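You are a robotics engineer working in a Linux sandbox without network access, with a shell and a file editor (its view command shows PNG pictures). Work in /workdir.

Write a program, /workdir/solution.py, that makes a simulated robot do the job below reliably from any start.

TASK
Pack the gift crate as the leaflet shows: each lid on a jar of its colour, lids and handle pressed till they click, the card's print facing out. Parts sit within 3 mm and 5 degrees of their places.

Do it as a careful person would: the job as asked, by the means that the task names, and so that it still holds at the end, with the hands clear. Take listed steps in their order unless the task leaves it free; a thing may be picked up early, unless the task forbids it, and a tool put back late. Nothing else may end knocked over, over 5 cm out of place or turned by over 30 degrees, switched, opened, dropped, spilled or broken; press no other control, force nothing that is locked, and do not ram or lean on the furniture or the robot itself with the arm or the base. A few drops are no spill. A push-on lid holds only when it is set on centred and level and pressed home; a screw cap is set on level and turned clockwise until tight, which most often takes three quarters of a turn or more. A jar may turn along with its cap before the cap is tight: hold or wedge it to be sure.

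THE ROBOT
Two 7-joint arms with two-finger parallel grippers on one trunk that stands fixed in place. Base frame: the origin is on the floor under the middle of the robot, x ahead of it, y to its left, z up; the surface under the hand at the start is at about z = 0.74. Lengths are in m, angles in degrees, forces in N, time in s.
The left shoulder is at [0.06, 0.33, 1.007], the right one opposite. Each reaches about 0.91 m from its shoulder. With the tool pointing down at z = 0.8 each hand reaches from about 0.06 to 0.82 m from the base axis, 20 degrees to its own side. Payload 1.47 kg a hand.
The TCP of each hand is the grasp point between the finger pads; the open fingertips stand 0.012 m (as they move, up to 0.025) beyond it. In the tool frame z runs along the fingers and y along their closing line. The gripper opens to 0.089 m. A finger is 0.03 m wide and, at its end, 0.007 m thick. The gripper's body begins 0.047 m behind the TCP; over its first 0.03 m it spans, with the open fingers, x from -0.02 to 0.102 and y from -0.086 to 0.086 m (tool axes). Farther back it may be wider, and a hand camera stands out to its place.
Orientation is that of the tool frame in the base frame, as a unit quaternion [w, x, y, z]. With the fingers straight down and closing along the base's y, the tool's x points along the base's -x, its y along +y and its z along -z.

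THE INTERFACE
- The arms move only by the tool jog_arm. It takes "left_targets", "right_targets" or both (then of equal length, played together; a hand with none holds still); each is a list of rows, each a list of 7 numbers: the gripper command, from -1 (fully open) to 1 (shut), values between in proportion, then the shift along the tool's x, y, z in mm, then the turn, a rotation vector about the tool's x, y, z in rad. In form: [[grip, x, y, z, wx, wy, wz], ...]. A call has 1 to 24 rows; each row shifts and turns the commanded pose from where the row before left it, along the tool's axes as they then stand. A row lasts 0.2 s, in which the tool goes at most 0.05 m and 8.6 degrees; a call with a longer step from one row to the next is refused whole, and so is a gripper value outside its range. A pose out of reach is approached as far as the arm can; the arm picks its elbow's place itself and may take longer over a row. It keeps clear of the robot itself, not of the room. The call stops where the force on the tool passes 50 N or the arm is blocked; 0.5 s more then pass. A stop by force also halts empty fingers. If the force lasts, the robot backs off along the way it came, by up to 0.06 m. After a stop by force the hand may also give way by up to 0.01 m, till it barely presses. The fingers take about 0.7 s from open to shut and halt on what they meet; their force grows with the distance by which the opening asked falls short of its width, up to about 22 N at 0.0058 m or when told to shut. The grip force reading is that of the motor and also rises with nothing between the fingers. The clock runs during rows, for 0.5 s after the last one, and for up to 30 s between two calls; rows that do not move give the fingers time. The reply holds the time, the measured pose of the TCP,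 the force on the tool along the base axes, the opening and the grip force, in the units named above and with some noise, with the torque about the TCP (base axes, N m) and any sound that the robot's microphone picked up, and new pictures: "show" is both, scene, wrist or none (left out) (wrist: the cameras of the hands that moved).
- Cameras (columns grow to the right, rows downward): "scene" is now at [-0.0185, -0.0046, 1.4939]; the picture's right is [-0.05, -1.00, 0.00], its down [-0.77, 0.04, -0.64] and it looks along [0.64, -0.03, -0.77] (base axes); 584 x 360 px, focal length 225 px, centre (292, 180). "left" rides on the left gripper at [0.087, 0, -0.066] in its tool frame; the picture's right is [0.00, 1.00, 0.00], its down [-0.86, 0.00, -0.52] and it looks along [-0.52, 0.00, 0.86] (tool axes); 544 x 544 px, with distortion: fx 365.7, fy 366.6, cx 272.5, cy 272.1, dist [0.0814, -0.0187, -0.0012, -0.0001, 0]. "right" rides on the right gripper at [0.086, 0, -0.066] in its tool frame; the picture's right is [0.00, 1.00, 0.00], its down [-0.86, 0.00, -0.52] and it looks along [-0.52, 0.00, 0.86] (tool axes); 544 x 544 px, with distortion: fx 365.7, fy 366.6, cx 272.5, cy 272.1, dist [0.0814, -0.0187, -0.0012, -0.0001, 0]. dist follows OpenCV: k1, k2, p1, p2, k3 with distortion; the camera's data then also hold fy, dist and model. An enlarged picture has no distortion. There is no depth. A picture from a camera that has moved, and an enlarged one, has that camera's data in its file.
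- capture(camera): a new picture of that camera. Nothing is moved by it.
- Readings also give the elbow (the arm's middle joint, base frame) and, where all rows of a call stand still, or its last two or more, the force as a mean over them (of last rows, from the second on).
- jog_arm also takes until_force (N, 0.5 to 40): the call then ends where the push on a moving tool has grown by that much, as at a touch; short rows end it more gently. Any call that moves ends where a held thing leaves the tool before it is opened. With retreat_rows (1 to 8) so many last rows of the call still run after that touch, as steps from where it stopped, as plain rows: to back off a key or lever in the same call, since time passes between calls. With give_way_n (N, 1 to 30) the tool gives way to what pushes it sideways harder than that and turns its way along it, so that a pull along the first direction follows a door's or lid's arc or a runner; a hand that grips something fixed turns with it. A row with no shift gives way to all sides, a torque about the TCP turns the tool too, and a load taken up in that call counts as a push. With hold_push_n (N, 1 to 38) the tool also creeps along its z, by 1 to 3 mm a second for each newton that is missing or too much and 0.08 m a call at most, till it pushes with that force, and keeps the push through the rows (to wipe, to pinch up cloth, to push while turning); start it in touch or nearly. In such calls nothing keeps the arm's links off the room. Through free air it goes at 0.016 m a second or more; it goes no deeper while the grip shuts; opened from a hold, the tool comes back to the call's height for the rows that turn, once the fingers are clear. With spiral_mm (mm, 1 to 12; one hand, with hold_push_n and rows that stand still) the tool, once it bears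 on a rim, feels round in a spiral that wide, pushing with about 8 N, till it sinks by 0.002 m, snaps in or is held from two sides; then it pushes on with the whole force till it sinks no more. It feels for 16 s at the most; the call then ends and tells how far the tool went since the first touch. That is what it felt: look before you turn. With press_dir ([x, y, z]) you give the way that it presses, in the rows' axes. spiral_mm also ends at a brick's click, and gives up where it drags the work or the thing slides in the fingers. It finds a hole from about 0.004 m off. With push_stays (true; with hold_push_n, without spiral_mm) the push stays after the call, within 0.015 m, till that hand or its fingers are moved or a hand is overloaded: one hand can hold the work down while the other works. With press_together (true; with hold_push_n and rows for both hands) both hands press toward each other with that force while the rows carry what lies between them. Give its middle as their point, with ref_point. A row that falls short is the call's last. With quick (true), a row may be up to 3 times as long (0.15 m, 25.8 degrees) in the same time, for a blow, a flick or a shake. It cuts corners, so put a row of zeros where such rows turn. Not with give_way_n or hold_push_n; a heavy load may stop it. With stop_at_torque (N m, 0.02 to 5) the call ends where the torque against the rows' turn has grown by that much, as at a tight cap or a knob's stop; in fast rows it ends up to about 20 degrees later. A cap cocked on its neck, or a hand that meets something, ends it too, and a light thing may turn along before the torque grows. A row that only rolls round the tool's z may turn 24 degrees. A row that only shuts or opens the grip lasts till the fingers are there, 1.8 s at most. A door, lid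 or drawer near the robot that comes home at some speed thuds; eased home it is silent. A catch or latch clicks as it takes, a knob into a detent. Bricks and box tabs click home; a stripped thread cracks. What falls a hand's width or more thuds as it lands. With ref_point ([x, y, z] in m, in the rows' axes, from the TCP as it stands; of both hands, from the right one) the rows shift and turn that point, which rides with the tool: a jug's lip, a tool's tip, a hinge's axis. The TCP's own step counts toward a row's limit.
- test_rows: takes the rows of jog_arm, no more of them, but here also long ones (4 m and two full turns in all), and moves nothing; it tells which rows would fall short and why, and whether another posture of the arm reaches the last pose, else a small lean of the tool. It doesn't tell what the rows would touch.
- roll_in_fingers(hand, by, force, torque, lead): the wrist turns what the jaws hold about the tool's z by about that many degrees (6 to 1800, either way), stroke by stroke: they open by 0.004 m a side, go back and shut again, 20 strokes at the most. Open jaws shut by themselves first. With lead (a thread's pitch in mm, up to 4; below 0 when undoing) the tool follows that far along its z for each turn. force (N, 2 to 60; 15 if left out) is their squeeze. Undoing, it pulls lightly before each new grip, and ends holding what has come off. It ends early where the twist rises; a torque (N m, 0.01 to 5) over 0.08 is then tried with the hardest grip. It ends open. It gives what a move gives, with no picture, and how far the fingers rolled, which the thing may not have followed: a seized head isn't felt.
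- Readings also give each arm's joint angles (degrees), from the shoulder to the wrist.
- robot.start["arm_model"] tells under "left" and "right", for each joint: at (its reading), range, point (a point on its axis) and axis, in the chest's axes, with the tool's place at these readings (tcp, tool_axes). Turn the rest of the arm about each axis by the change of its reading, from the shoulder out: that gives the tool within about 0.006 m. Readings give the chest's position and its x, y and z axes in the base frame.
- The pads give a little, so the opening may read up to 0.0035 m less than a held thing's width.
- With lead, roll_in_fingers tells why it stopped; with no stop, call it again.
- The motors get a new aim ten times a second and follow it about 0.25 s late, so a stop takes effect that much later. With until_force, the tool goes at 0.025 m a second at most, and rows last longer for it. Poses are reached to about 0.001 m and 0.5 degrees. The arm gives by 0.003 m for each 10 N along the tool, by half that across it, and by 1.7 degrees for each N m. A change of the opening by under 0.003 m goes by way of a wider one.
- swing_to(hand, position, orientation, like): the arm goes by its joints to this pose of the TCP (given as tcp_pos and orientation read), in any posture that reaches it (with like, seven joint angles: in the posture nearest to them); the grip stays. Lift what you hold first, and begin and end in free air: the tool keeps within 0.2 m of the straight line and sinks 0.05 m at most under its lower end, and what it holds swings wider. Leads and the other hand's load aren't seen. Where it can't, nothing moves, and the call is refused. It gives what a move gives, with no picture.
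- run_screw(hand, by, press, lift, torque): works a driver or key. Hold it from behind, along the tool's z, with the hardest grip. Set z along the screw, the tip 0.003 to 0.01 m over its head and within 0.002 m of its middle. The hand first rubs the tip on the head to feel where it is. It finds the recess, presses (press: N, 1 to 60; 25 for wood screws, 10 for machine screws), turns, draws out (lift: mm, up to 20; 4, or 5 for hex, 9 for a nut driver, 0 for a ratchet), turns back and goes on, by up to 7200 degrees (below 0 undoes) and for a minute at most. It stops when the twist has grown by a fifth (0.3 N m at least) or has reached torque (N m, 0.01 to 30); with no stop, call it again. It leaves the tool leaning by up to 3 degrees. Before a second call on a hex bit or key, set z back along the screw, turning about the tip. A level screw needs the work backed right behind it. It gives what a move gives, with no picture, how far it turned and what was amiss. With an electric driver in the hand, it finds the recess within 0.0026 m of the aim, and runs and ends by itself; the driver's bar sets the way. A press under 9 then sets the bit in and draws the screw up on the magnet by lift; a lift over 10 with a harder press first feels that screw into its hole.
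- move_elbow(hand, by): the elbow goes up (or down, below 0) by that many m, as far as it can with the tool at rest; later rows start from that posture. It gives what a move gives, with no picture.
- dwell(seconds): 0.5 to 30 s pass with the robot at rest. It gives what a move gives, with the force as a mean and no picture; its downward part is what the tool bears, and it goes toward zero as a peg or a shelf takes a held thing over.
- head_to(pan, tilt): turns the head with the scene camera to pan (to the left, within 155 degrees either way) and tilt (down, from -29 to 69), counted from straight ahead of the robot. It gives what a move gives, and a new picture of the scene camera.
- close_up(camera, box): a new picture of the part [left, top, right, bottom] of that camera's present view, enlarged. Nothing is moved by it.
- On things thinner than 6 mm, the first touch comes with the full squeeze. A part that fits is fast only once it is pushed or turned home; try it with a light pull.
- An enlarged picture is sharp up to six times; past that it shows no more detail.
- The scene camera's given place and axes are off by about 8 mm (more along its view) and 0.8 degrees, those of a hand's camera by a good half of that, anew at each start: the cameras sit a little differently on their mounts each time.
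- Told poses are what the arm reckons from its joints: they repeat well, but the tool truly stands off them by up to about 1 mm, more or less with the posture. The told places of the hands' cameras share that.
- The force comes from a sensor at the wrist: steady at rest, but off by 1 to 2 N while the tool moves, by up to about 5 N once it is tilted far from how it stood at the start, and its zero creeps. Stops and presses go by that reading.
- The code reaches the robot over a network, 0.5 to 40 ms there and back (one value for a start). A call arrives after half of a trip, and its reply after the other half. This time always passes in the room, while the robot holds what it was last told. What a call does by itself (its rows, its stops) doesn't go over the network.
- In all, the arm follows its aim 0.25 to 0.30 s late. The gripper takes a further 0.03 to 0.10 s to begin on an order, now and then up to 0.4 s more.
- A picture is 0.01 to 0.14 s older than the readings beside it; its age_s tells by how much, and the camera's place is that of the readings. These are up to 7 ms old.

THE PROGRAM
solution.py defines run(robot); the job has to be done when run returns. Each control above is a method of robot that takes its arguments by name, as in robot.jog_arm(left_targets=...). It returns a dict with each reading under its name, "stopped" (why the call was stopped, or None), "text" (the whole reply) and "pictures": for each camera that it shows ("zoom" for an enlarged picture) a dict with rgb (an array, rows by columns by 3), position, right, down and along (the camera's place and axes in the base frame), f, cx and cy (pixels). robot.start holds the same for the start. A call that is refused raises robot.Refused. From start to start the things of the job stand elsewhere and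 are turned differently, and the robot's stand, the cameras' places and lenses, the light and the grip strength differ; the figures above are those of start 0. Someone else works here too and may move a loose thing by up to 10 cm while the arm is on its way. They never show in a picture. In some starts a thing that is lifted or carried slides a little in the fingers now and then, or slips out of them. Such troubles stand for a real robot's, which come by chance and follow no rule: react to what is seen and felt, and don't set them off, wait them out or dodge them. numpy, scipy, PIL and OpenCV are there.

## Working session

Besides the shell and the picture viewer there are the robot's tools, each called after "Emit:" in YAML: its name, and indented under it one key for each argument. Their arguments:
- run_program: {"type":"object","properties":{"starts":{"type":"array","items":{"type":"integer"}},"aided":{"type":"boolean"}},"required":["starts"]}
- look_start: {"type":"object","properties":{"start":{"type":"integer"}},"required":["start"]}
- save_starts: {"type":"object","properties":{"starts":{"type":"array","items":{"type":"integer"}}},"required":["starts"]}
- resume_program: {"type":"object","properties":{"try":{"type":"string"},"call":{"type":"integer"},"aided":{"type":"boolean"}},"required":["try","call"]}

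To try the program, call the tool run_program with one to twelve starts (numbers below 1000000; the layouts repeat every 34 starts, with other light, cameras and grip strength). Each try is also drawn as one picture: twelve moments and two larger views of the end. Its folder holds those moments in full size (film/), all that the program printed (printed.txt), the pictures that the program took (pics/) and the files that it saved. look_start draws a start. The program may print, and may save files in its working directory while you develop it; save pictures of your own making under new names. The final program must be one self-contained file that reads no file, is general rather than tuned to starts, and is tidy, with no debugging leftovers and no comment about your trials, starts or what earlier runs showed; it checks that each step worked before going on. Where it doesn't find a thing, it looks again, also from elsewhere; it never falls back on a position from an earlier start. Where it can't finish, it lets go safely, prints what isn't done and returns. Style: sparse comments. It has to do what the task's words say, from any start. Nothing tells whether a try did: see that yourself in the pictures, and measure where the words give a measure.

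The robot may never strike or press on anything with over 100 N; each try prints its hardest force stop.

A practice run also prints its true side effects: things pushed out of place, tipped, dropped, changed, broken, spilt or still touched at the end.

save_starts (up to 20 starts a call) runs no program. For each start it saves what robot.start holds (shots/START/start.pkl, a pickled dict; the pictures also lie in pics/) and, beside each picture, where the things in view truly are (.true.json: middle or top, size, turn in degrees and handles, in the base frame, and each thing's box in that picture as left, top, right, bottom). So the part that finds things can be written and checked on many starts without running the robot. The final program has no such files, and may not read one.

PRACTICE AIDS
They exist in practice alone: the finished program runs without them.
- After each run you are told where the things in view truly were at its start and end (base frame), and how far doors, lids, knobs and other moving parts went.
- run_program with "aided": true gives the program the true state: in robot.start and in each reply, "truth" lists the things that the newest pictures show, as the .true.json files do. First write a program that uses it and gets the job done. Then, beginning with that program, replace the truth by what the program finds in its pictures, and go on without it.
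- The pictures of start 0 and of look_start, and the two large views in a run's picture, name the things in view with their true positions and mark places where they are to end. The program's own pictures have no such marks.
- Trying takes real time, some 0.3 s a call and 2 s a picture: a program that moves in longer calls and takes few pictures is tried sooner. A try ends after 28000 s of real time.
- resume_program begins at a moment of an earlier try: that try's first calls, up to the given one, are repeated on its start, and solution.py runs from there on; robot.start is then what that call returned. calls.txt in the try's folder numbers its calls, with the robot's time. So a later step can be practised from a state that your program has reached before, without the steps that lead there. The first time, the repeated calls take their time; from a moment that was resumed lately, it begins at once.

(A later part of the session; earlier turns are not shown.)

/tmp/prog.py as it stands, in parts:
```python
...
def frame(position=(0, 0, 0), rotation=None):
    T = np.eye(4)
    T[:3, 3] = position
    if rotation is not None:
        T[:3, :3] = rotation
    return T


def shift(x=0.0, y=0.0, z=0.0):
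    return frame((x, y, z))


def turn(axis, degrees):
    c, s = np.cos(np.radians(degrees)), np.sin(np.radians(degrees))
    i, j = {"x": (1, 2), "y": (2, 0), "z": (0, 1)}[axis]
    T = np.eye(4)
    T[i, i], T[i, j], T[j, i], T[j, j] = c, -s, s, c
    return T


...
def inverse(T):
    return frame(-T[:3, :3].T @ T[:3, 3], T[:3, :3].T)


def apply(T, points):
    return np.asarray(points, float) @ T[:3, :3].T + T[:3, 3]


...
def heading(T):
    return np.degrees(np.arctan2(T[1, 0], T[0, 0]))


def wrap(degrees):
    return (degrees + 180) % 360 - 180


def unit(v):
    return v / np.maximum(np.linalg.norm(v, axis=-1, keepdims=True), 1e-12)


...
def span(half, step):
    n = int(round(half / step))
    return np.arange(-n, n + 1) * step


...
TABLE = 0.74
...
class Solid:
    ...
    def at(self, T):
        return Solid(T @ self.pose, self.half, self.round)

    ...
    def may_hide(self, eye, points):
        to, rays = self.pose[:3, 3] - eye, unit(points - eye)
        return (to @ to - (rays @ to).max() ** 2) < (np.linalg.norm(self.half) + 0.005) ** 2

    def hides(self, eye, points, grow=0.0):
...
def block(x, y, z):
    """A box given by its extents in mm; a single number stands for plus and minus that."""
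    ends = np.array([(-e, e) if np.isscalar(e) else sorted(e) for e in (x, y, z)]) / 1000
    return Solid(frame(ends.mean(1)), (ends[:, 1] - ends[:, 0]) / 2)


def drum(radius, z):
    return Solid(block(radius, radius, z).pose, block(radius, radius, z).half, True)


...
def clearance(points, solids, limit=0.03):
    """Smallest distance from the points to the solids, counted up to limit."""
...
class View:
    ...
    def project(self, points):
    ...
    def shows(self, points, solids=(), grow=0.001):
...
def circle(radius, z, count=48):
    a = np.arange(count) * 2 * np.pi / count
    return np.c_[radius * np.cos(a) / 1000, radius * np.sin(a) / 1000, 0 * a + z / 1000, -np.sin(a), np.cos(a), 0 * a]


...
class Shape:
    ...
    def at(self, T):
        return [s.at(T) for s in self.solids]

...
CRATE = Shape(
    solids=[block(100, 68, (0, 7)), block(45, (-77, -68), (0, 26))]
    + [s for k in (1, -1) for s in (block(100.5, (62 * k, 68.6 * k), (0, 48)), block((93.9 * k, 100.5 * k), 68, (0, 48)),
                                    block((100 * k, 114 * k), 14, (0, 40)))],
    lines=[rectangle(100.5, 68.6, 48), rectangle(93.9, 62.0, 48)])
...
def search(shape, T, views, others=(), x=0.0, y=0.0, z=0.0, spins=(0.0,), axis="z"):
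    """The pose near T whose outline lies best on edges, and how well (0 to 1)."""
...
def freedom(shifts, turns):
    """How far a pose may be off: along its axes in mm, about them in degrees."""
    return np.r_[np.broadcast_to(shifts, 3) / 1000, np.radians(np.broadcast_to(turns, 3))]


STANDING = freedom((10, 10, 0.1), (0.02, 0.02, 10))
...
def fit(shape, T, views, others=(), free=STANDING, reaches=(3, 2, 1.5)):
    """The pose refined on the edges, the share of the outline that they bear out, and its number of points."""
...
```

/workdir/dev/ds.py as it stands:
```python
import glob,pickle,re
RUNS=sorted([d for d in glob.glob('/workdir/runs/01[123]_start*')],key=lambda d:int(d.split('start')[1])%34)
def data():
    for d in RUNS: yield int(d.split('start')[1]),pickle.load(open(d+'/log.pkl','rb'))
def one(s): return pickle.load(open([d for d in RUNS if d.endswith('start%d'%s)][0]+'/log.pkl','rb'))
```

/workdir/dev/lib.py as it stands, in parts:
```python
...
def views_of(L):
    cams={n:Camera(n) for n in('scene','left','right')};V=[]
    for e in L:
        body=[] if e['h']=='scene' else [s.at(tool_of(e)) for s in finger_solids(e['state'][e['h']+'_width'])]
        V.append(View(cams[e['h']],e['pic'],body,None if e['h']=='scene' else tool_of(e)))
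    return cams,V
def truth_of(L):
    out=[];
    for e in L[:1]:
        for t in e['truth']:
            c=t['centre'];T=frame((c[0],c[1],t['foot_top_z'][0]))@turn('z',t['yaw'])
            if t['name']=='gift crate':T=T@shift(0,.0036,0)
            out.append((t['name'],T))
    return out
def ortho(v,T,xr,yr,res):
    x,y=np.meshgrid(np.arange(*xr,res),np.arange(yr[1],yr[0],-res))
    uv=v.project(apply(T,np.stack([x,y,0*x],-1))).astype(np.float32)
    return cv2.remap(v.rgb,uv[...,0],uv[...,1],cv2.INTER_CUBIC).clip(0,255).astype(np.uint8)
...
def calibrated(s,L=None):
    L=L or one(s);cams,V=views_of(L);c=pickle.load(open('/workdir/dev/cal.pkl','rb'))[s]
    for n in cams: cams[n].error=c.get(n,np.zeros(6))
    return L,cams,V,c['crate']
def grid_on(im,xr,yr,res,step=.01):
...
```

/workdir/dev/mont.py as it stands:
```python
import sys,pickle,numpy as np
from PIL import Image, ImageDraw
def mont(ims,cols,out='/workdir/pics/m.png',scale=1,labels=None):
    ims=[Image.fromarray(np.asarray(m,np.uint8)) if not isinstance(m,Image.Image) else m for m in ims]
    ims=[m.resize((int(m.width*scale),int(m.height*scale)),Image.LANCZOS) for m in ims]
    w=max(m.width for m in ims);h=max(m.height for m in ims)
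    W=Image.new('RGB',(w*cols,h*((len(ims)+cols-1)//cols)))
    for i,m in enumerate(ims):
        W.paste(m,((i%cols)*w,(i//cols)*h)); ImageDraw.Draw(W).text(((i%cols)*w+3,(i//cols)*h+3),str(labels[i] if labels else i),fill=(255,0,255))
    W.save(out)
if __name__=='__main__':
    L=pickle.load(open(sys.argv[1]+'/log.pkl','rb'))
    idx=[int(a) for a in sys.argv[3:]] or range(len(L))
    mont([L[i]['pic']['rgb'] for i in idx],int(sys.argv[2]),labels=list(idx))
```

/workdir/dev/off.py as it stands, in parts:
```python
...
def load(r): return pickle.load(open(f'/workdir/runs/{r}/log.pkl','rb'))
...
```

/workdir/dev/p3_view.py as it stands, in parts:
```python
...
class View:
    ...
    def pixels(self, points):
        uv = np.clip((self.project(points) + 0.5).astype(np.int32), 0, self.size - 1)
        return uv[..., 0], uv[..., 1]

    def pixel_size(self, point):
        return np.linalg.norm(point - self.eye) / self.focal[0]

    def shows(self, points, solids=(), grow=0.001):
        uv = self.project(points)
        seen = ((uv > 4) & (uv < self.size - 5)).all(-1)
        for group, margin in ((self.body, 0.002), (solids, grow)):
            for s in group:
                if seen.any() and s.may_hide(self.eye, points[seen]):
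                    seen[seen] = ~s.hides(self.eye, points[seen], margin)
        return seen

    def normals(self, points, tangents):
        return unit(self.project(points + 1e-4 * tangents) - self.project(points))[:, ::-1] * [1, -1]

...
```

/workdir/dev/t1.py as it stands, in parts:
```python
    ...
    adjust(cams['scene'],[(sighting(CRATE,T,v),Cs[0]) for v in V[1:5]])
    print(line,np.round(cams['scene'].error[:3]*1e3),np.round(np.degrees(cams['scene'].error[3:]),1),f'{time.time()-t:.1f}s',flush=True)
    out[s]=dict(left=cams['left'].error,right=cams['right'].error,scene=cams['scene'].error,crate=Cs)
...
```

View /workdir/pics/m.png

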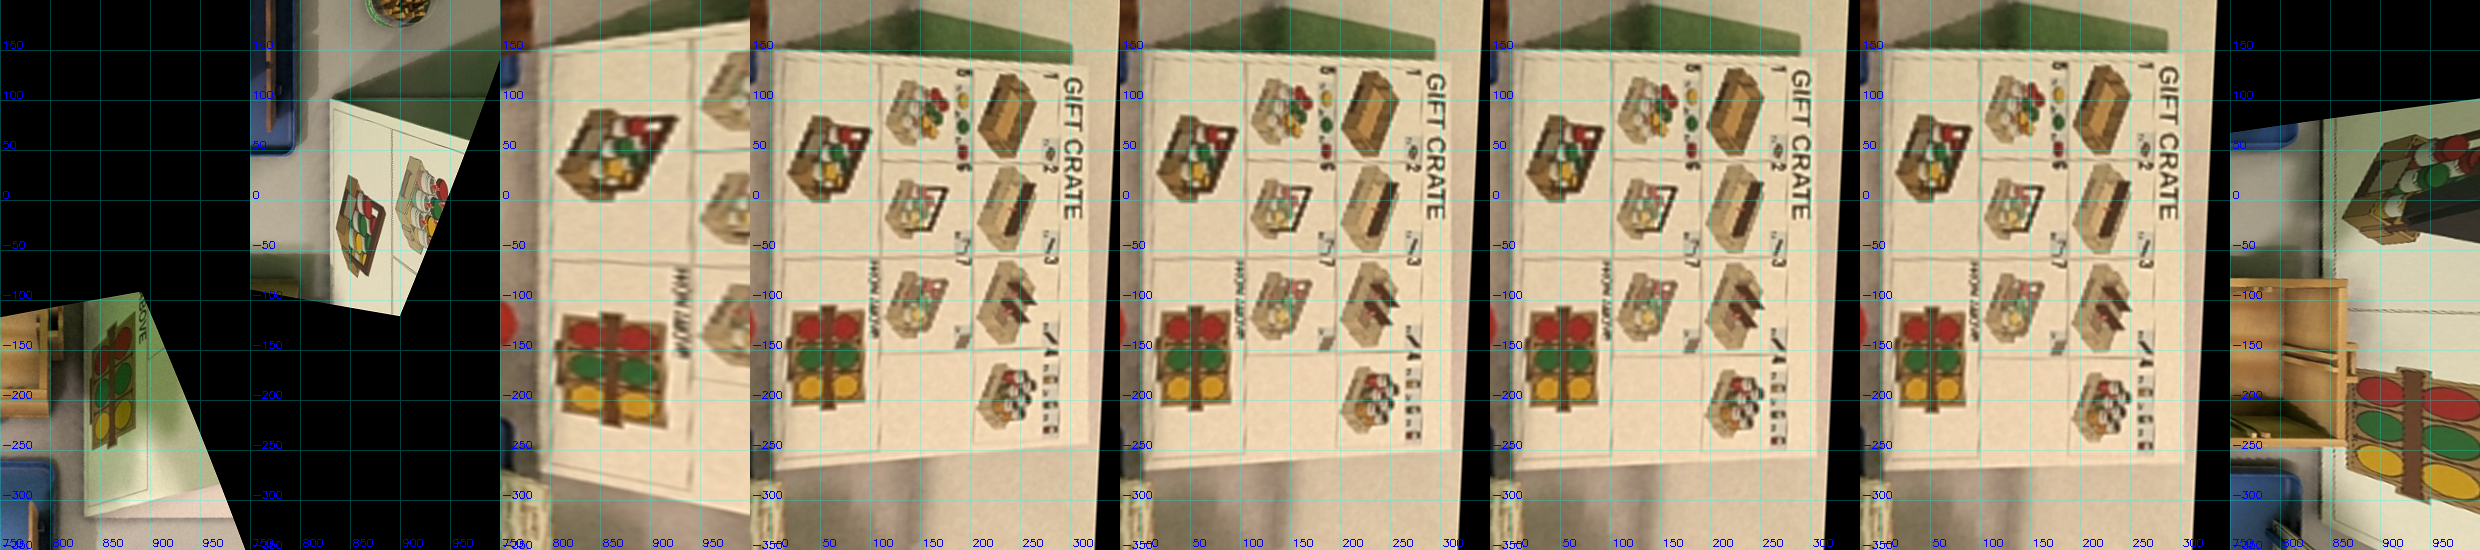

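```bash
cd /workdir/dev
cat > t2.py <<'E'
from lib import *
side=[];tops={z:[] for z in(72,79,85)};crops=[]
for s,L in data():
    L,cams,V,C=calibrated(s,L);tr=truth_of(L)
    for n,T in tr:
        if 'jar' not in n: continue
        others=[drum(27,(0,88)).at(U) for m,U in tr if 'jar' in m and U is not T]+CRATE.at(tr[0][1])
        for v in V[5:]:
            d=v.eye-T[:3,3]-[0,0,.05];el=np.degrees(np.arcsin(unit(d)[2]));F=frame(T[:3,3])@turn('z',np.degrees(np.arctan2(d[1],d[0])))
            if np.linalg.norm(d)>.33 or not v.shows(apply(F,np.vstack([circle(28,5,8),circle(28,88,8)])[:,:3])[[0,1,7,8,9,10,11,12,13,14,15]],others).all():continue
            a,z=np.meshgrid(np.radians(np.arange(-90,90,.6)),np.arange(95,-5,-.2)/1000)
            uv=v.project(apply(F,np.stack([.026*np.cos(a),.026*np.sin(a),z],-1))).astype(np.float32)
            if el<55 and 'chilli' in n: side.append(cv2.remap(v.rgb,uv[...,0],uv[...,1],cv2.INTER_CUBIC)/v.camera.white)
            if el>50:
                for z in tops: tops[z].append(ortho(v,F@shift(0,0,z/1000),(-.035,.035),(-.035,.035),.00014)/v.camera.white)
                if len(crops)<12 and np.linalg.norm(d)<.26:crops.append(ortho(v,F@shift(0,0,.085)@turn('z',-90),(-.035,.035),(-.035,.035),.0002))
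print(len(side),len(tops[85]))
ims=[grid_on(np.median(side,0).clip(0,200)*1.25,(0,.06),(-.005,.095),.0002,.005)]+[grid_on(np.mean(a,0)*1.6,(-.035,.035),(-.035,.035),.00014,.005) for a in tops.values()]
A=np.hstack([i[:500] for i in ims]);B=np.hstack([c[:350,:300+0*50] if 0 else cv2.resize(c,(300,300)) for c in crops[:6]])
cv2.imwrite('/workdir/pics/m.png',np.vstack([A[:,:1800],B])[...,::-1])
E
python3 t2.py
```

```text
3 14
```

View /workdir/pics/m.png

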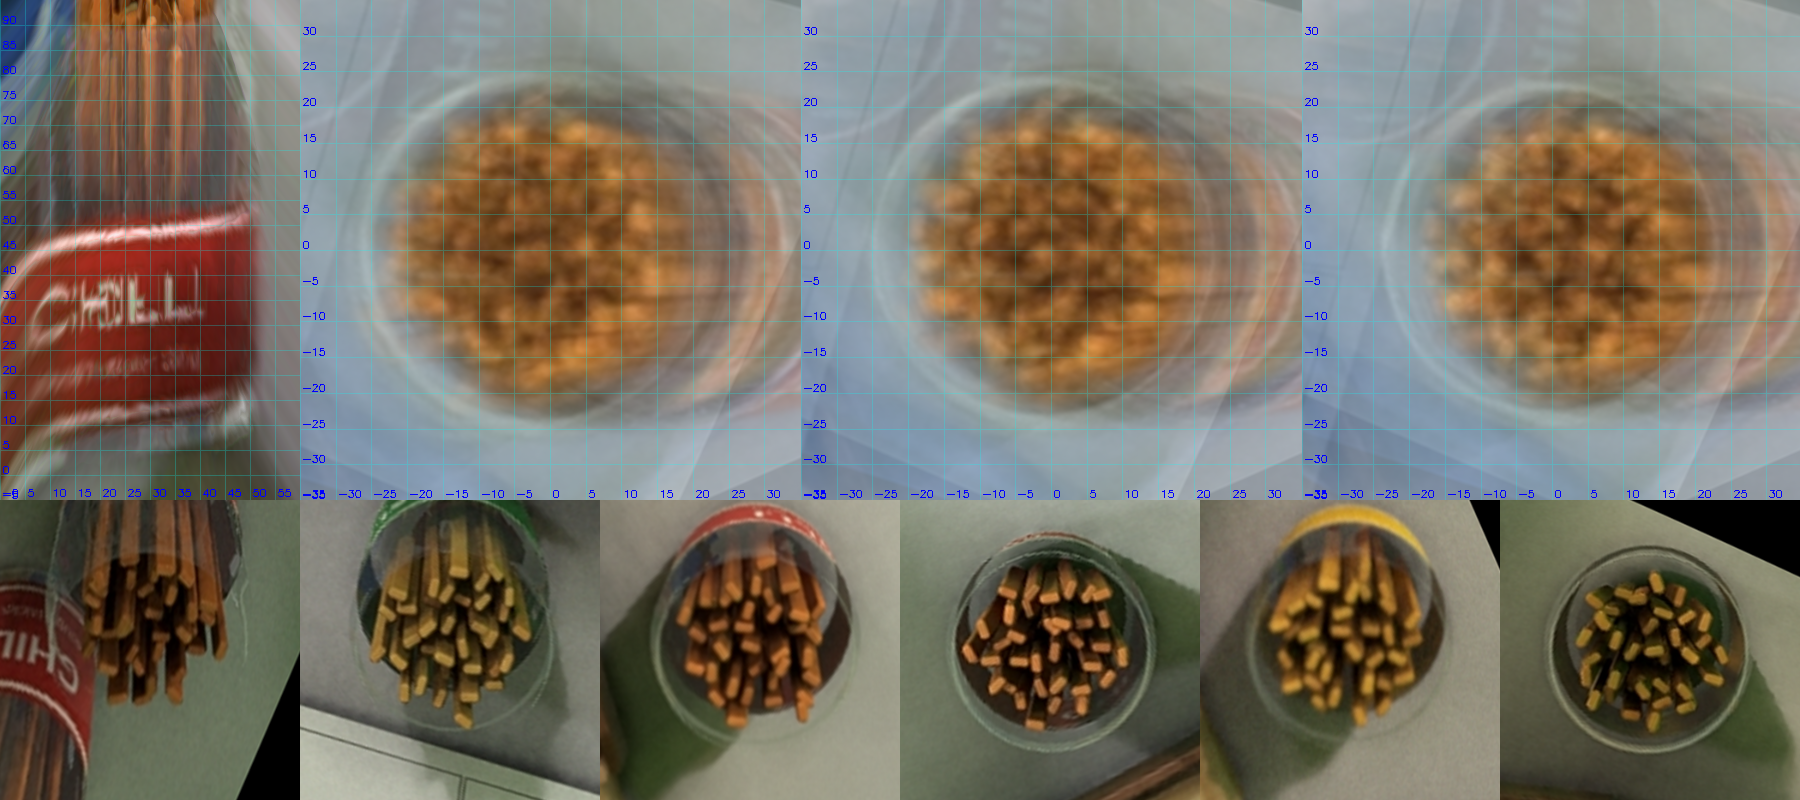

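```bash
cd /workdir/dev; cat > t2.py <<'E'
from lib import *
side=[]
for s,L in data():
    L,cams,V,C=calibrated(s,L);tr=truth_of(L)
    for n,T in tr:
        if 'jar' not in n: continue
        others=[drum(27,(0,88)).at(U) for m,U in tr if 'jar' in m and U is not T]+CRATE.at(tr[0][1])
        for v in V[5:]:
            d=v.eye-T[:3,3]-[0,0,.05];el=np.degrees(np.arcsin(unit(d)[2]));F=frame(T[:3,3])@turn('z',np.degrees(np.arctan2(d[1],d[0])))
            if np.linalg.norm(d)>.36 or el>48 or not v.shows(apply(F,[[.028,0,.002],[.028,0,.06]]),others).all():continue
            a,z=np.meshgrid(np.radians(np.arange(-14,14,.5)),np.arange(60,-2,-.1)/1000)
            uv=v.project(apply(F,np.stack([.026*np.cos(a),.026*np.sin(a),z],-1))).astype(np.float32)
            side.append(cv2.remap(v.rgb,uv[...,0],uv[...,1],cv2.INTER_CUBIC)/v.camera.white)
W=np.hstack(side[:30]);print(len(side))
cv2.imwrite('/workdir/pics/m.png',grid_on(W.clip(0,200)*1.25,(0,.0001),(-.002,.060),.0001,.005)[...,::-1])
E
python3 t2.py
```

```text
57
```

View /workdir/pics/m.png

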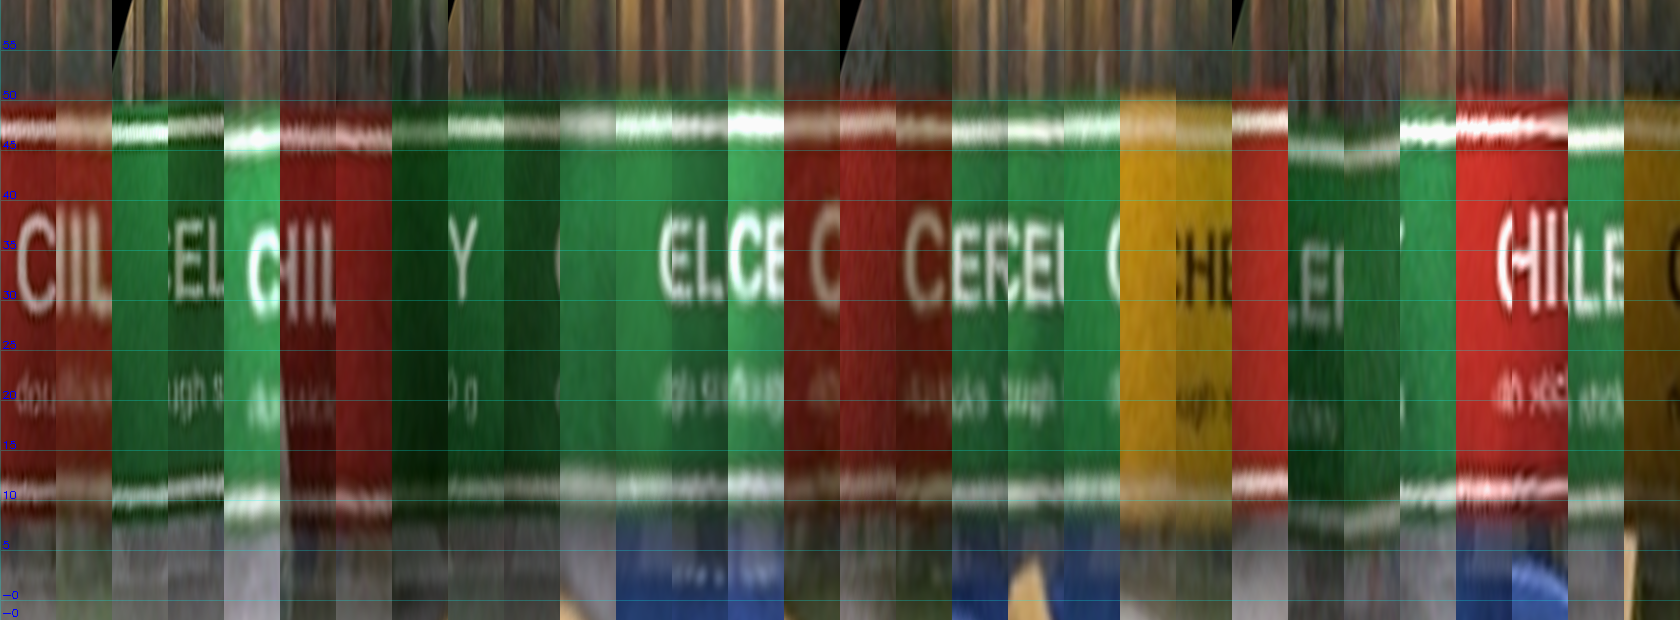

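```bash
cd /workdir/dev
cat > p4_shape.py <<'E'


# ---------------------------------------------------------------- the things of the job

def polyline(*corners, spacing=4.0):
    """Rows of point, direction and facing along lines between corners given in mm."""
    out = []
    for a, b in zip(np.array(corners[:-1], float), np.array(corners[1:], float)):
        length = np.linalg.norm(b - a)
        at = np.linspace(2, length - 2, int(round(length / spacing))) if length > 8 else length * np.array([0.4, 0.6])
        out += [np.r_[(a + s * (b - a) / length) / 1000, (b - a) / length, 0, 0, 0] for s in at]
    return np.array(out)


def rectangle(x, y, z, spacing=4.0):
    (x0, x1), (y0, y1) = [(-e, e) if np.isscalar(e) else e for e in (x, y)]
    return polyline((x0, y0, z), (x1, y0, z), (x1, y1, z), (x0, y1, z), (x0, y0, z), spacing=spacing)


def circle(radius, z, facing=0, count=48):
    """facing: 1 for a line that shows only from outside, -1 only from inside."""
    a = np.arange(count) * 2 * np.pi / count
    out, along = np.c_[np.cos(a), np.sin(a), 0 * a], np.c_[-np.sin(a), np.cos(a), 0 * a]
    return np.c_[(out * radius + [0, 0, z]) / 1000, along, out * facing]


def plate(half, thickness, height, bevel=0):
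    """The edges of an upright plate."""
    x, y, top = half - bevel, thickness / 2, height - bevel
    lines = [polyline((-x, k * y, height), (x, k * y, height), spacing=5) for k in (1, -1)]
    lines += [polyline((j * half, k * y, top), (j * half, k * y, bevel), spacing=2.5) for j in (1, -1) for k in (1, -1)]
    return lines + [polyline((j * x, -y, height), (j * x, y, height)) for j in (1, -1)]


def moved(T, lines):
    return np.c_[apply(T, lines[:, :3]), lines[:, 3:6] @ T[:3, :3].T, lines[:, 6:] @ T[:3, :3].T]


def facing(lines, eye, least=0.15):
    return lines[~lines[:, 6:].any(1) | ((unit(eye - lines[:, :3]) * lines[:, 6:]).sum(1) > least)]


@dataclass(eq=False)
class Shape:
    """Origin in the middle of the underside, x along the length, z up."""
    name: str
    solids: list
    lines: list
    opaque: list = None
    side: tuple = None
    paint: list = None
    bare: list = None

    def at(self, T):
        return [s.at(T) for s in self.solids]

    def visible(self, lines, T, view, others):
        lines = facing(np.vstack(lines), apply(inverse(T), view.eye))
        points = apply(T, lines[:, :3])
        own = [s.at(T) for s in self.opaque or self.solids]
        shown = view.shows(points, own, -0.0006, anywhere=True)
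        return lines[shown & view.shows(points, others)], shown.sum()

    def outline(self, T, view, others=()):
        """The points and directions, in the shape's axes, of the edges that the view can show."""
        lines = list(self.lines)
        if self.side:
            (radius, low, high), (x, y, _) = self.side, apply(inverse(T), view.eye) * 1000
            for k in (1, -1) if np.hypot(x, y) > 2 * radius else ():
                a = np.arctan2(y, x) + k * np.arccos(radius / np.hypot(x, y))
                lines.append(polyline(*[(radius * np.cos(a), radius * np.sin(a), z) for z in (low, high)], spacing=3))
        lines = self.visible(lines, T, view, others)[0]
        return lines[:, :3], lines[:, 3:6]


BOTH = (1, -1)
LEANING = turn("y", -60)

CRATE = Shape(
    "crate",
    [block(100, 68, (0, 7)), block(46, (-77, -68), (0, 25))]
    + [s for k in BOTH for s in (block(100.5, (62 * k, 68.6 * k), (0, 48)), block((93.9 * k, 100.5 * k), 68, (0, 48)),
                                 block((100 * k, 113 * k), 16, (0, 47)))],
    [rectangle(100.5, 68.6, 48), rectangle(93.9, 62.0, 48)])
TRAY = Shape(
    "tray",
    [block(140, 125, (0, 4))] + [s for k in BOTH for s in (block(140, (119 * k, 125 * k), (0, 12)),
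                                                           block((134 * k, 140 * k), 125, (0, 12)))],
    [polyline(*ends, spacing=8) for k in BOTH for ends in (((-128, 125 * k, 11), (128, 125 * k, 11)),
                                                           ((140 * k, -113, 11), (140 * k, 113, 11)))])
LEAFLET = Shape(
    "leaflet",
    [block((0, 297), 210, (-30, 0)).at(LEANING), block((90, 150), 210, (0, 150)), block((45, 150), 210, (0, 75))],
    [moved(LEANING, rectangle((1, 297), 210, 0, spacing=10))])
LONG = Shape("long divider", [block(93, 2, (0, 40))], plate(93, 4, 40, 2))
SHORT = Shape("short divider", [block(61, 2, (0, 40))], plate(61, 4, 40, 2))
CARD = Shape("card", [block(40, 1.5, (0, 56))], plate(40, 3, 56))
HANDLE = Shape(
    "handle",
    [block(108.3, 8.5, (106.6, 118.6))] + [block((101.3 * k, 108.3 * k), 8, (0, 107)) for k in BOTH],
    [rectangle(108.3, 8.3, 118.6)] + [polyline((108.3 * j, 8 * k, 105), (108.3 * j, 8 * k, 25)) for j in BOTH for k in BOTH])
JAR = Shape(
    "jar", [drum(26, (0, 73)), drum(23.5, (73, 85))],
    [circle(26, z, 1) for z in (10, 12, 46, 48)] + [circle(26, 50, -1)],
    opaque=[drum(26, (8, 50)), drum(20, (50, 82))], side=(26, 8, 50),
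    paint=[circle(26, z, 1, 36) for z in (16, 26, 42)], bare=[circle(26, 60, 1, 36), circle(29, -3, 1, 36)])
STICKS = [circle(radius, 82, 0, 9) for radius in (5, 11)] + [circle(20, z, 1, 24) for z in (62, 74)]
LID = Shape(
    "lid", [drum(26.5, (0, 12))], [circle(26.5, 12, count=64)], side=(26.5, 1, 12),
    paint=[circle(radius, 12, 0, radius) for radius in (7, 15, 23)], bare=[circle(33, 12, -1, 36), circle(33, 0, 1, 36)])
PADS = Shape("fingertips", [], [polyline(*ends, spacing=1.5) for k in BOTH for ends in (
    ((12, 44.85 * k, 11.4), (-14, 44.85 * k, 11.4)), ((-15.6, 44.85 * k, 10), (-15.6, 44.85 * k, -17)),
    ((15, 51.9 * k, 12), (15, 51.9 * k, -4)), ((15, 44.4 * k, 10.3), (15, 52.9 * k, 10.3)))])

COLOURS = ("red", "green", "yellow")
CLIPS = [(LONG, shift(0.118, 0, 0.006) @ turn("z", -90)), (SHORT, shift(0.081, 0, 0.006) @ turn("z", -90)),
         (SHORT, shift(0.044, 0, 0.006) @ turn("z", -90)), (HANDLE, shift(0, -0.088, 0.006)),
         (CARD, shift(0.122, 0.036, 0.006) @ turn("z", -90))]


@dataclass(eq=False)
class Part:
    shape: Shape
    pose: np.ndarray
    colour: str = ""
    blur: float = 0.01
    place: np.ndarray = None

    def __str__(self):
        return f"{self.colour} {self.shape.name}".strip()

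    @property
    def solids(self):
        return self.shape.at(self.pose)
E
python3 - <<'E'
s=open('p3_view.py').read()
a=s.index('    def shows');b=s.index('    def normals')
s=s[:a]+'''    def shows(self, points, solids=(), grow=0.001, anywhere=False):
        """Which points the solids leave in sight; with anywhere, the frame and the robot don't count."""
        uv, eye = self.project(points), self.eye
        seen = ((uv > 4) & (uv < self.size - 5)).all(-1) | anywhere
        for group, margin in (([] if anywhere else self.body, 0.002), (solids, grow)):
            for s in group:
                if seen.any() and s.may_hide(eye, points[seen]):
                    seen[seen] = ~s.hides(eye, points[seen], margin)
        return seen

    @cached_property
    def masks(self):
        balanced = cv2.GaussianBlur(self.rgb, (0, 0), 0.7) / self.camera.white.astype(np.float32)
        hue, saturation, value = np.moveaxis(cv2.cvtColor(balanced, cv2.COLOR_RGB2HSV), 2, 0)
        glare = value > 1.2 * np.percentile(value, 50)

        def within(low, high, least, most=1.0):
            return ((hue - low) % 360 < high - low) & (saturation > least) & (saturation <= most)

        return {"red": within(-20, 16, np.where(glare, 0.2, 0.45)), "green": within(117, 168, np.where(glare, 0.16, 0.3)),
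                "yellow": within(40, 66, np.where(glare, 0.25, 0.62)), "blue": within(185, 232, 0.42),
                "wood": within(26, 75, 0.3, 0.7), "sticks": within(14, 48, 0.3), "brown": within(-5, 33, 0.2),
                "plain": saturation < 0.33}

    def coloured(self, colour, points):
        u, v = self.pixels(points)
        return self.masks[colour][v, u]

'''+s[b:]
open('p3_view.py','w').write(s)
E
cat > p6_find.py <<'E'


# ---------------------------------------------------------------- finding things

CELL = 0.004
PLAN = np.stack(np.meshgrid(np.arange(0.2, 1.0, CELL), np.arange(-0.76, 0.6, CELL), [TABLE], indexing="ij"), -1)[:, :, 0]


def patches(view, colour, height, half, spins=(0,), count=3, least=0.15):
    """Poses on the table where a rectangle at that height is best filled with a colour."""
    points = (PLAN + [0, 0, height]).astype(np.float32)
    mask = (view.coloured(colour, points) & view.shows(points)).astype(np.float32)
    offsets = np.stack(np.meshgrid(*[span(np.hypot(*half) + 0.02, CELL)] * 2, indexing="ij"), -1)
    scores = []
    for spin in spins:
        out = (np.abs(offsets @ turn("z", spin)[:2, :2]) - half).max(-1)
        kernel = (out < 0) - 0.5 * ((out > 0.008) & (out < 0.016))
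        scores.append(cv2.filter2D(mask, -1, kernel / (out < 0).sum(), borderType=cv2.BORDER_CONSTANT))
    best, which, poses = np.max(scores, 0), np.argmax(scores, 0), []
    while len(poses) < count and best.max() > least:
        at = np.unravel_index(best.argmax(), best.shape)
        poses.append(frame(PLAN[at]) @ turn("z", spins[which[at]]))
        best[np.linalg.norm(PLAN - PLAN[at], axis=2) < 1.5 * min(half)] = 0
    return poses


def locate(shape, T, views, others, reach, spin=0, free=STANDING):
    """Searches round T and refines; returns the pose and the share of its outline that was found."""
    step = np.degrees(1.5 * min(view.pixel_size(T[:3, 3]) for view in views) / max(s.half.max() for s in shape.solids))
    T = search(shape, T, views, others, reach, reach, 0, span(spin, step))[0]
    T, share, count = fit(shape, T, views, others, free)
    return T, share * min(1, count / 24)


def paint_score(shape, colour, T, view, others, reach=0.0):
    """The place near T where a jar or lid suits the colours best, how well, and how much of it is in sight."""
    shifts = np.stack(np.meshgrid(span(reach, 0.002), span(reach, 0.002), [0]), -1).reshape(-1, 1, 3)

    def share(lines, name, default):
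        lines, total = shape.visible(lines, T, view, others)
        found = view.coloured(name, apply(T, lines[:, :3]) + shifts).mean(1) if len(lines) > 3 else default
        return found + np.zeros(len(shifts)), len(lines) / max(total, 12)

    score, in_sight = share(shape.paint, colour, 0)
    score -= 0.7 * share(shape.bare, colour, 0)[0]
    if shape is JAR:
        score *= np.minimum(1, share(STICKS, "sticks", 0.3)[0] / 0.55)
    near = score >= score.max() - 0.02
    return frame(shifts[near].mean(0)[0]) @ T, score.max(), in_sight


def spot(view, others, ground):
    """The jars and lids that a view shows, the surest first."""
    def judge(shape, colour, T, others):
        for reach in (0.02, 0.006):
            T, score, _ = paint_score(shape, colour, ground(T), view, others, reach)
            if score < 0.25:
                return 0, None
        T, share = locate(shape, ground(T), [view], others, 0.006)
        _, score, in_sight = paint_score(shape, colour, T, view, others)
        part = Part(shape, frame(T[:3, 3]), colour, view.pixel_size(T[:3, 3]) / max(in_sight, 0.1))
        sunk = clearance(apply(T, circle(20, 18 if shape is JAR else 11, 0, 12)[:, :3]), others) < 0
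        return 0 if sunk or in_sight < 0.25 else score * share * min(1, 0.5 + in_sight), part

    guesses = []
    for colour in COLOURS:
        for T in patches(view, colour, 0.012, (0.02, 0.02), count=14, least=0.1):
            toward = unit((view.eye - T[:3, 3]) * [1, 1, 0])
            slope = np.linalg.norm((view.eye - T[:3, 3])[:2]) / (view.eye[2] - TABLE)
            guesses += [(LID, colour, T), (JAR, colour, frame(toward * (0.017 * slope - 0.02)) @ T)]
    judged = sorted(((*judge(*guess, others), guess) for guess in guesses), key=lambda j: -j[0])
    found = []
    for quality, part, guess in judged:
        if part and all(np.linalg.norm((part.pose - p.pose)[:2, 3]) > 0.045 for p in found):
            nearby = [s for p in found for s in p.solids if np.linalg.norm((part.pose - p.pose)[:2, 3]) < 0.2]
            if nearby:
                quality, part = judge(*guess, others + nearby)
            if quality > 0.3:
                part.quality = quality
                found.append(part)
    return found
E
cat > t5.py <<'E'
from lib import *
out=pickle.load(open('cal.pkl','rb'))
for s,L in data():
    cams,V=views_of(L);tr=truth_of(L);t=time.time();v=V[0]
    c=[locate(CRATE,T,[v],(),.02,8,freedom((10,10,8),(.5,.5,10))) for T in patches(v,'wood',.03,(.105,.073),range(0,180,6),2)]
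    d=inverse(tr[0][1])@c[0][0]
    line=f'{s} crate {np.round([x[1] for x in c],2)} {np.round(d[:2,3]*1e3)} {wrap(2*heading(d))/2:.1f}'
    cams['scene'].error=out[s]['scene']
    tt=[locate(TRAY,T,[v],(),.02,6) for T in patches(v,'blue',.008,(.14,.125),range(-90,90,6),3)]
    ref=[tr[1][1]@inverse(CLIPS[0][1]),[T for n,T in tr if 'card' in n][0]@inverse(CLIPS[4][1])]
    for T,q in tt:
        d=min((inverse(r)@T for r in ref),key=lambda d:np.linalg.norm(d[:2,3]));line+=f' | tray {q:.2f} {np.round(d[:2,3]*1e3)} {heading(d):.1f}'
    T,q=search(LEAFLET,shift(.82,-.05,TABLE),[v],(),.12,.25,0,span(4,2));T,q2,n=fit(LEAFLET,T,[v])
    print(line,f'| leaflet {q:.2f} {q2:.2f} {T[:2,3].round(3)} {heading(T):.1f}',f'{time.time()-t:.1f}s')
E
python3 t5.py
```

```text
0 crate [0.94 0.45] [11. -3.] 0.9 | tray 0.83 [-3.  3.] -0.3 | tray 0.82 [16.  1.] -0.1 | tray 0.44 [ 11. 204.] -76.2 | leaflet 0.55 0.81 [ 0.79  -0.075] -0.3 0.6s
1 crate [0.96 0.53] [  4. -17.] 0.1 | tray 0.75 [-3. -0.] 0.3 | tray 0.85 [-5.  0.] 0.3 | tray 0.46 [-15. 188.] -72.4 | leaflet 0.57 0.98 [ 0.838 -0.16 ] -0.1 0.6s
2 crate [0.91 0.44] [9. 4.] -0.4 | tray 0.76 [-4.  3.] 0.2 | tray 0.89 [-4.  2.] -0.1 | tray 0.55 [-11. 192.] -73.8 | leaflet 0.63 1.00 [ 0.838 -0.109] -0.3 0.6s
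3 crate [0.85 0.5 ] [-7. -9.] 0.3 | tray 0.79 [-3.  3.] -0.0 | tray 0.85 [17.  1.] -0.5 | tray 0.43 [-13. 205.] -76.1 | leaflet 0.64 0.84 [ 0.787 -0.059] -0.1 0.6s
4 crate [0.94 0.43] [25.  7.] 0.0 | tray 0.82 [-3.  2.] 0.1 | tray 0.78 [17.  1.] -0.1 | tray 0.47 [  -2. -188.] -82.0 | leaflet 0.69 0.84 [0.787 0.058] 0.1 0.6s
5 crate [0.92 0.6 ] [-1. -7.] 0.4 | tray 0.77 [-4.  3.] 0.2 | tray 0.76 [19.  1.] 0.2 | tray 0.42 [-29. 207.] -85.0 | leaflet 0.63 0.97 [ 0.838 -0.008] -0.0 0.6s
6 crate [0.92 0.49] [ 0. -6.] -0.1 | tray 0.86 [-5.  3.] -0.1 | tray 0.80 [-4.  2.] -0.1 | tray 0.40 [ -1. 203.] -79.6 | leaflet 0.54 0.69 [ 0.797 -0.045] 2.4 0.6s
7 crate [0.86 0.44] [ 3. -4.] -0.4 | tray 0.80 [-3.  3.] 0.1 | tray 0.78 [-3.  2.] -0.1 | tray 0.39 [-28. 203.] -84.1 | leaflet 0.69 0.93 [ 0.787 -0.048] -0.1 0.6s
8 crate [0.95 0.5 ] [-7. -6.] 0.5 | tray 0.80 [-3.  2.] -0.0 | tray 0.82 [16.  0.] 0.1 | tray 0.44 [-12. 196.] -75.7 | leaflet 0.65 0.83 [ 0.787 -0.009] 0.1 0.7s
9 crate [0.93 0.56] [18. 17.] 0.6 | tray 0.85 [-1.  1.] 0.1 | tray 0.78 [-2. 17.] 0.4 | tray 0.46 [ 14. 225.] -73.2 | leaflet 0.59 0.73 [ 0.797 -0.063] 1.2 0.6s
44 crate [0.96 0.55] [-4.  6.] -1.3 | tray 0.76 [-2.  3.] 0.1 | tray 0.81 [-3. -0.] 0.5 | tray 0.49 [   0. -187.] -80.5 | leaflet 0.59 0.83 [0.784 0.03 ] -0.4 0.7s
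45 crate [0.85 0.44] [10.  6.] -0.2 | tray 0.82 [-3.  3.] -0.1 | tray 0.82 [-3.  1.] -0.1 | tray 0.42 [-28. 183.] -83.3 | leaflet 0.65 0.83 [ 0.783 -0.072] 0.3 0.6s
46 crate [0.91 0.71] [14. -8.] -0.1 | tray 0.73 [-3.  2.] 0.2 | tray 0.88 [-3.  0.] 0.4 | tray 0.50 [-11. 199.] -74.1 | leaflet 0.62 1.00 [ 0.839 -0.109] -0.2 0.7s
47 crate [0.77 0.47] [-13.  -9.] 1.0 | tray 0.79 [-2.  2.] -0.2 | tray 0.78 [-2.  0.] -0.1 | tray 0.38 [-25. 187.] -83.8 | leaflet 0.67 0.84 [ 0.788 -0.059] -0.3 0.8s
14 crate [0.89 0.54] [ 1. -2.] 0.8 | tray 0.77 [-4.  2.] 0.3 | tray 0.82 [-4.  3.] 0.1 | tray 0.36 [-28. 201.] -84.7 | leaflet 0.54 0.97 [ 0.838 -0.107] -0.0 0.8s
49 crate [0.92 0.52] [-4.  0.] -0.2 | tray 0.81 [-3.  4.] 0.1 | tray 0.86 [-4.  2.] 0.4 | tray 0.40 [ -29. -162.] 83.9 | leaflet 0.66 0.83 [0.787 0.043] 0.1 0.7s
50 crate [0.85 0.46] [ -0. -17.] -0.3 | tray 0.78 [4. 4.] -0.2 | tray 0.57 [  5. -11.] 0.3 | tray 0.53 [-20. 183.] -85.0 | leaflet 0.42 0.60 [ 0.832 -0.019] 0.1 0.7s
51 crate [0.94 0.6 ] [0. 7.] -0.6 | tray 0.77 [-5.  2.] 0.2 | tray 0.88 [-4.  1.] 0.1 | tray 0.40 [-23. 205.] -76.6 | leaflet 0.66 1.00 [ 0.838 -0.109] -0.3 0.8s
52 crate [0.84 0.41] [-10.  -7.] 0.8 | tray 0.81 [-3.  2.] 0.2 | tray 0.85 [-4.  2.] -0.2 | tray 0.49 [-12. 199.] -78.7 | leaflet 0.64 1.00 [ 0.839 -0.109] -0.1 0.6s
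53 crate [0.88 0.51] [17. 17.] -0.2 | tray 0.84 [-0. -4.] -0.6 | tray 0.93 [-1. 11.] 0.1 | tray 0.52 [-18. 212.] -86.9 | leaflet 0.55 0.80 [ 0.846 -0.155] 0.5 0.6s
```

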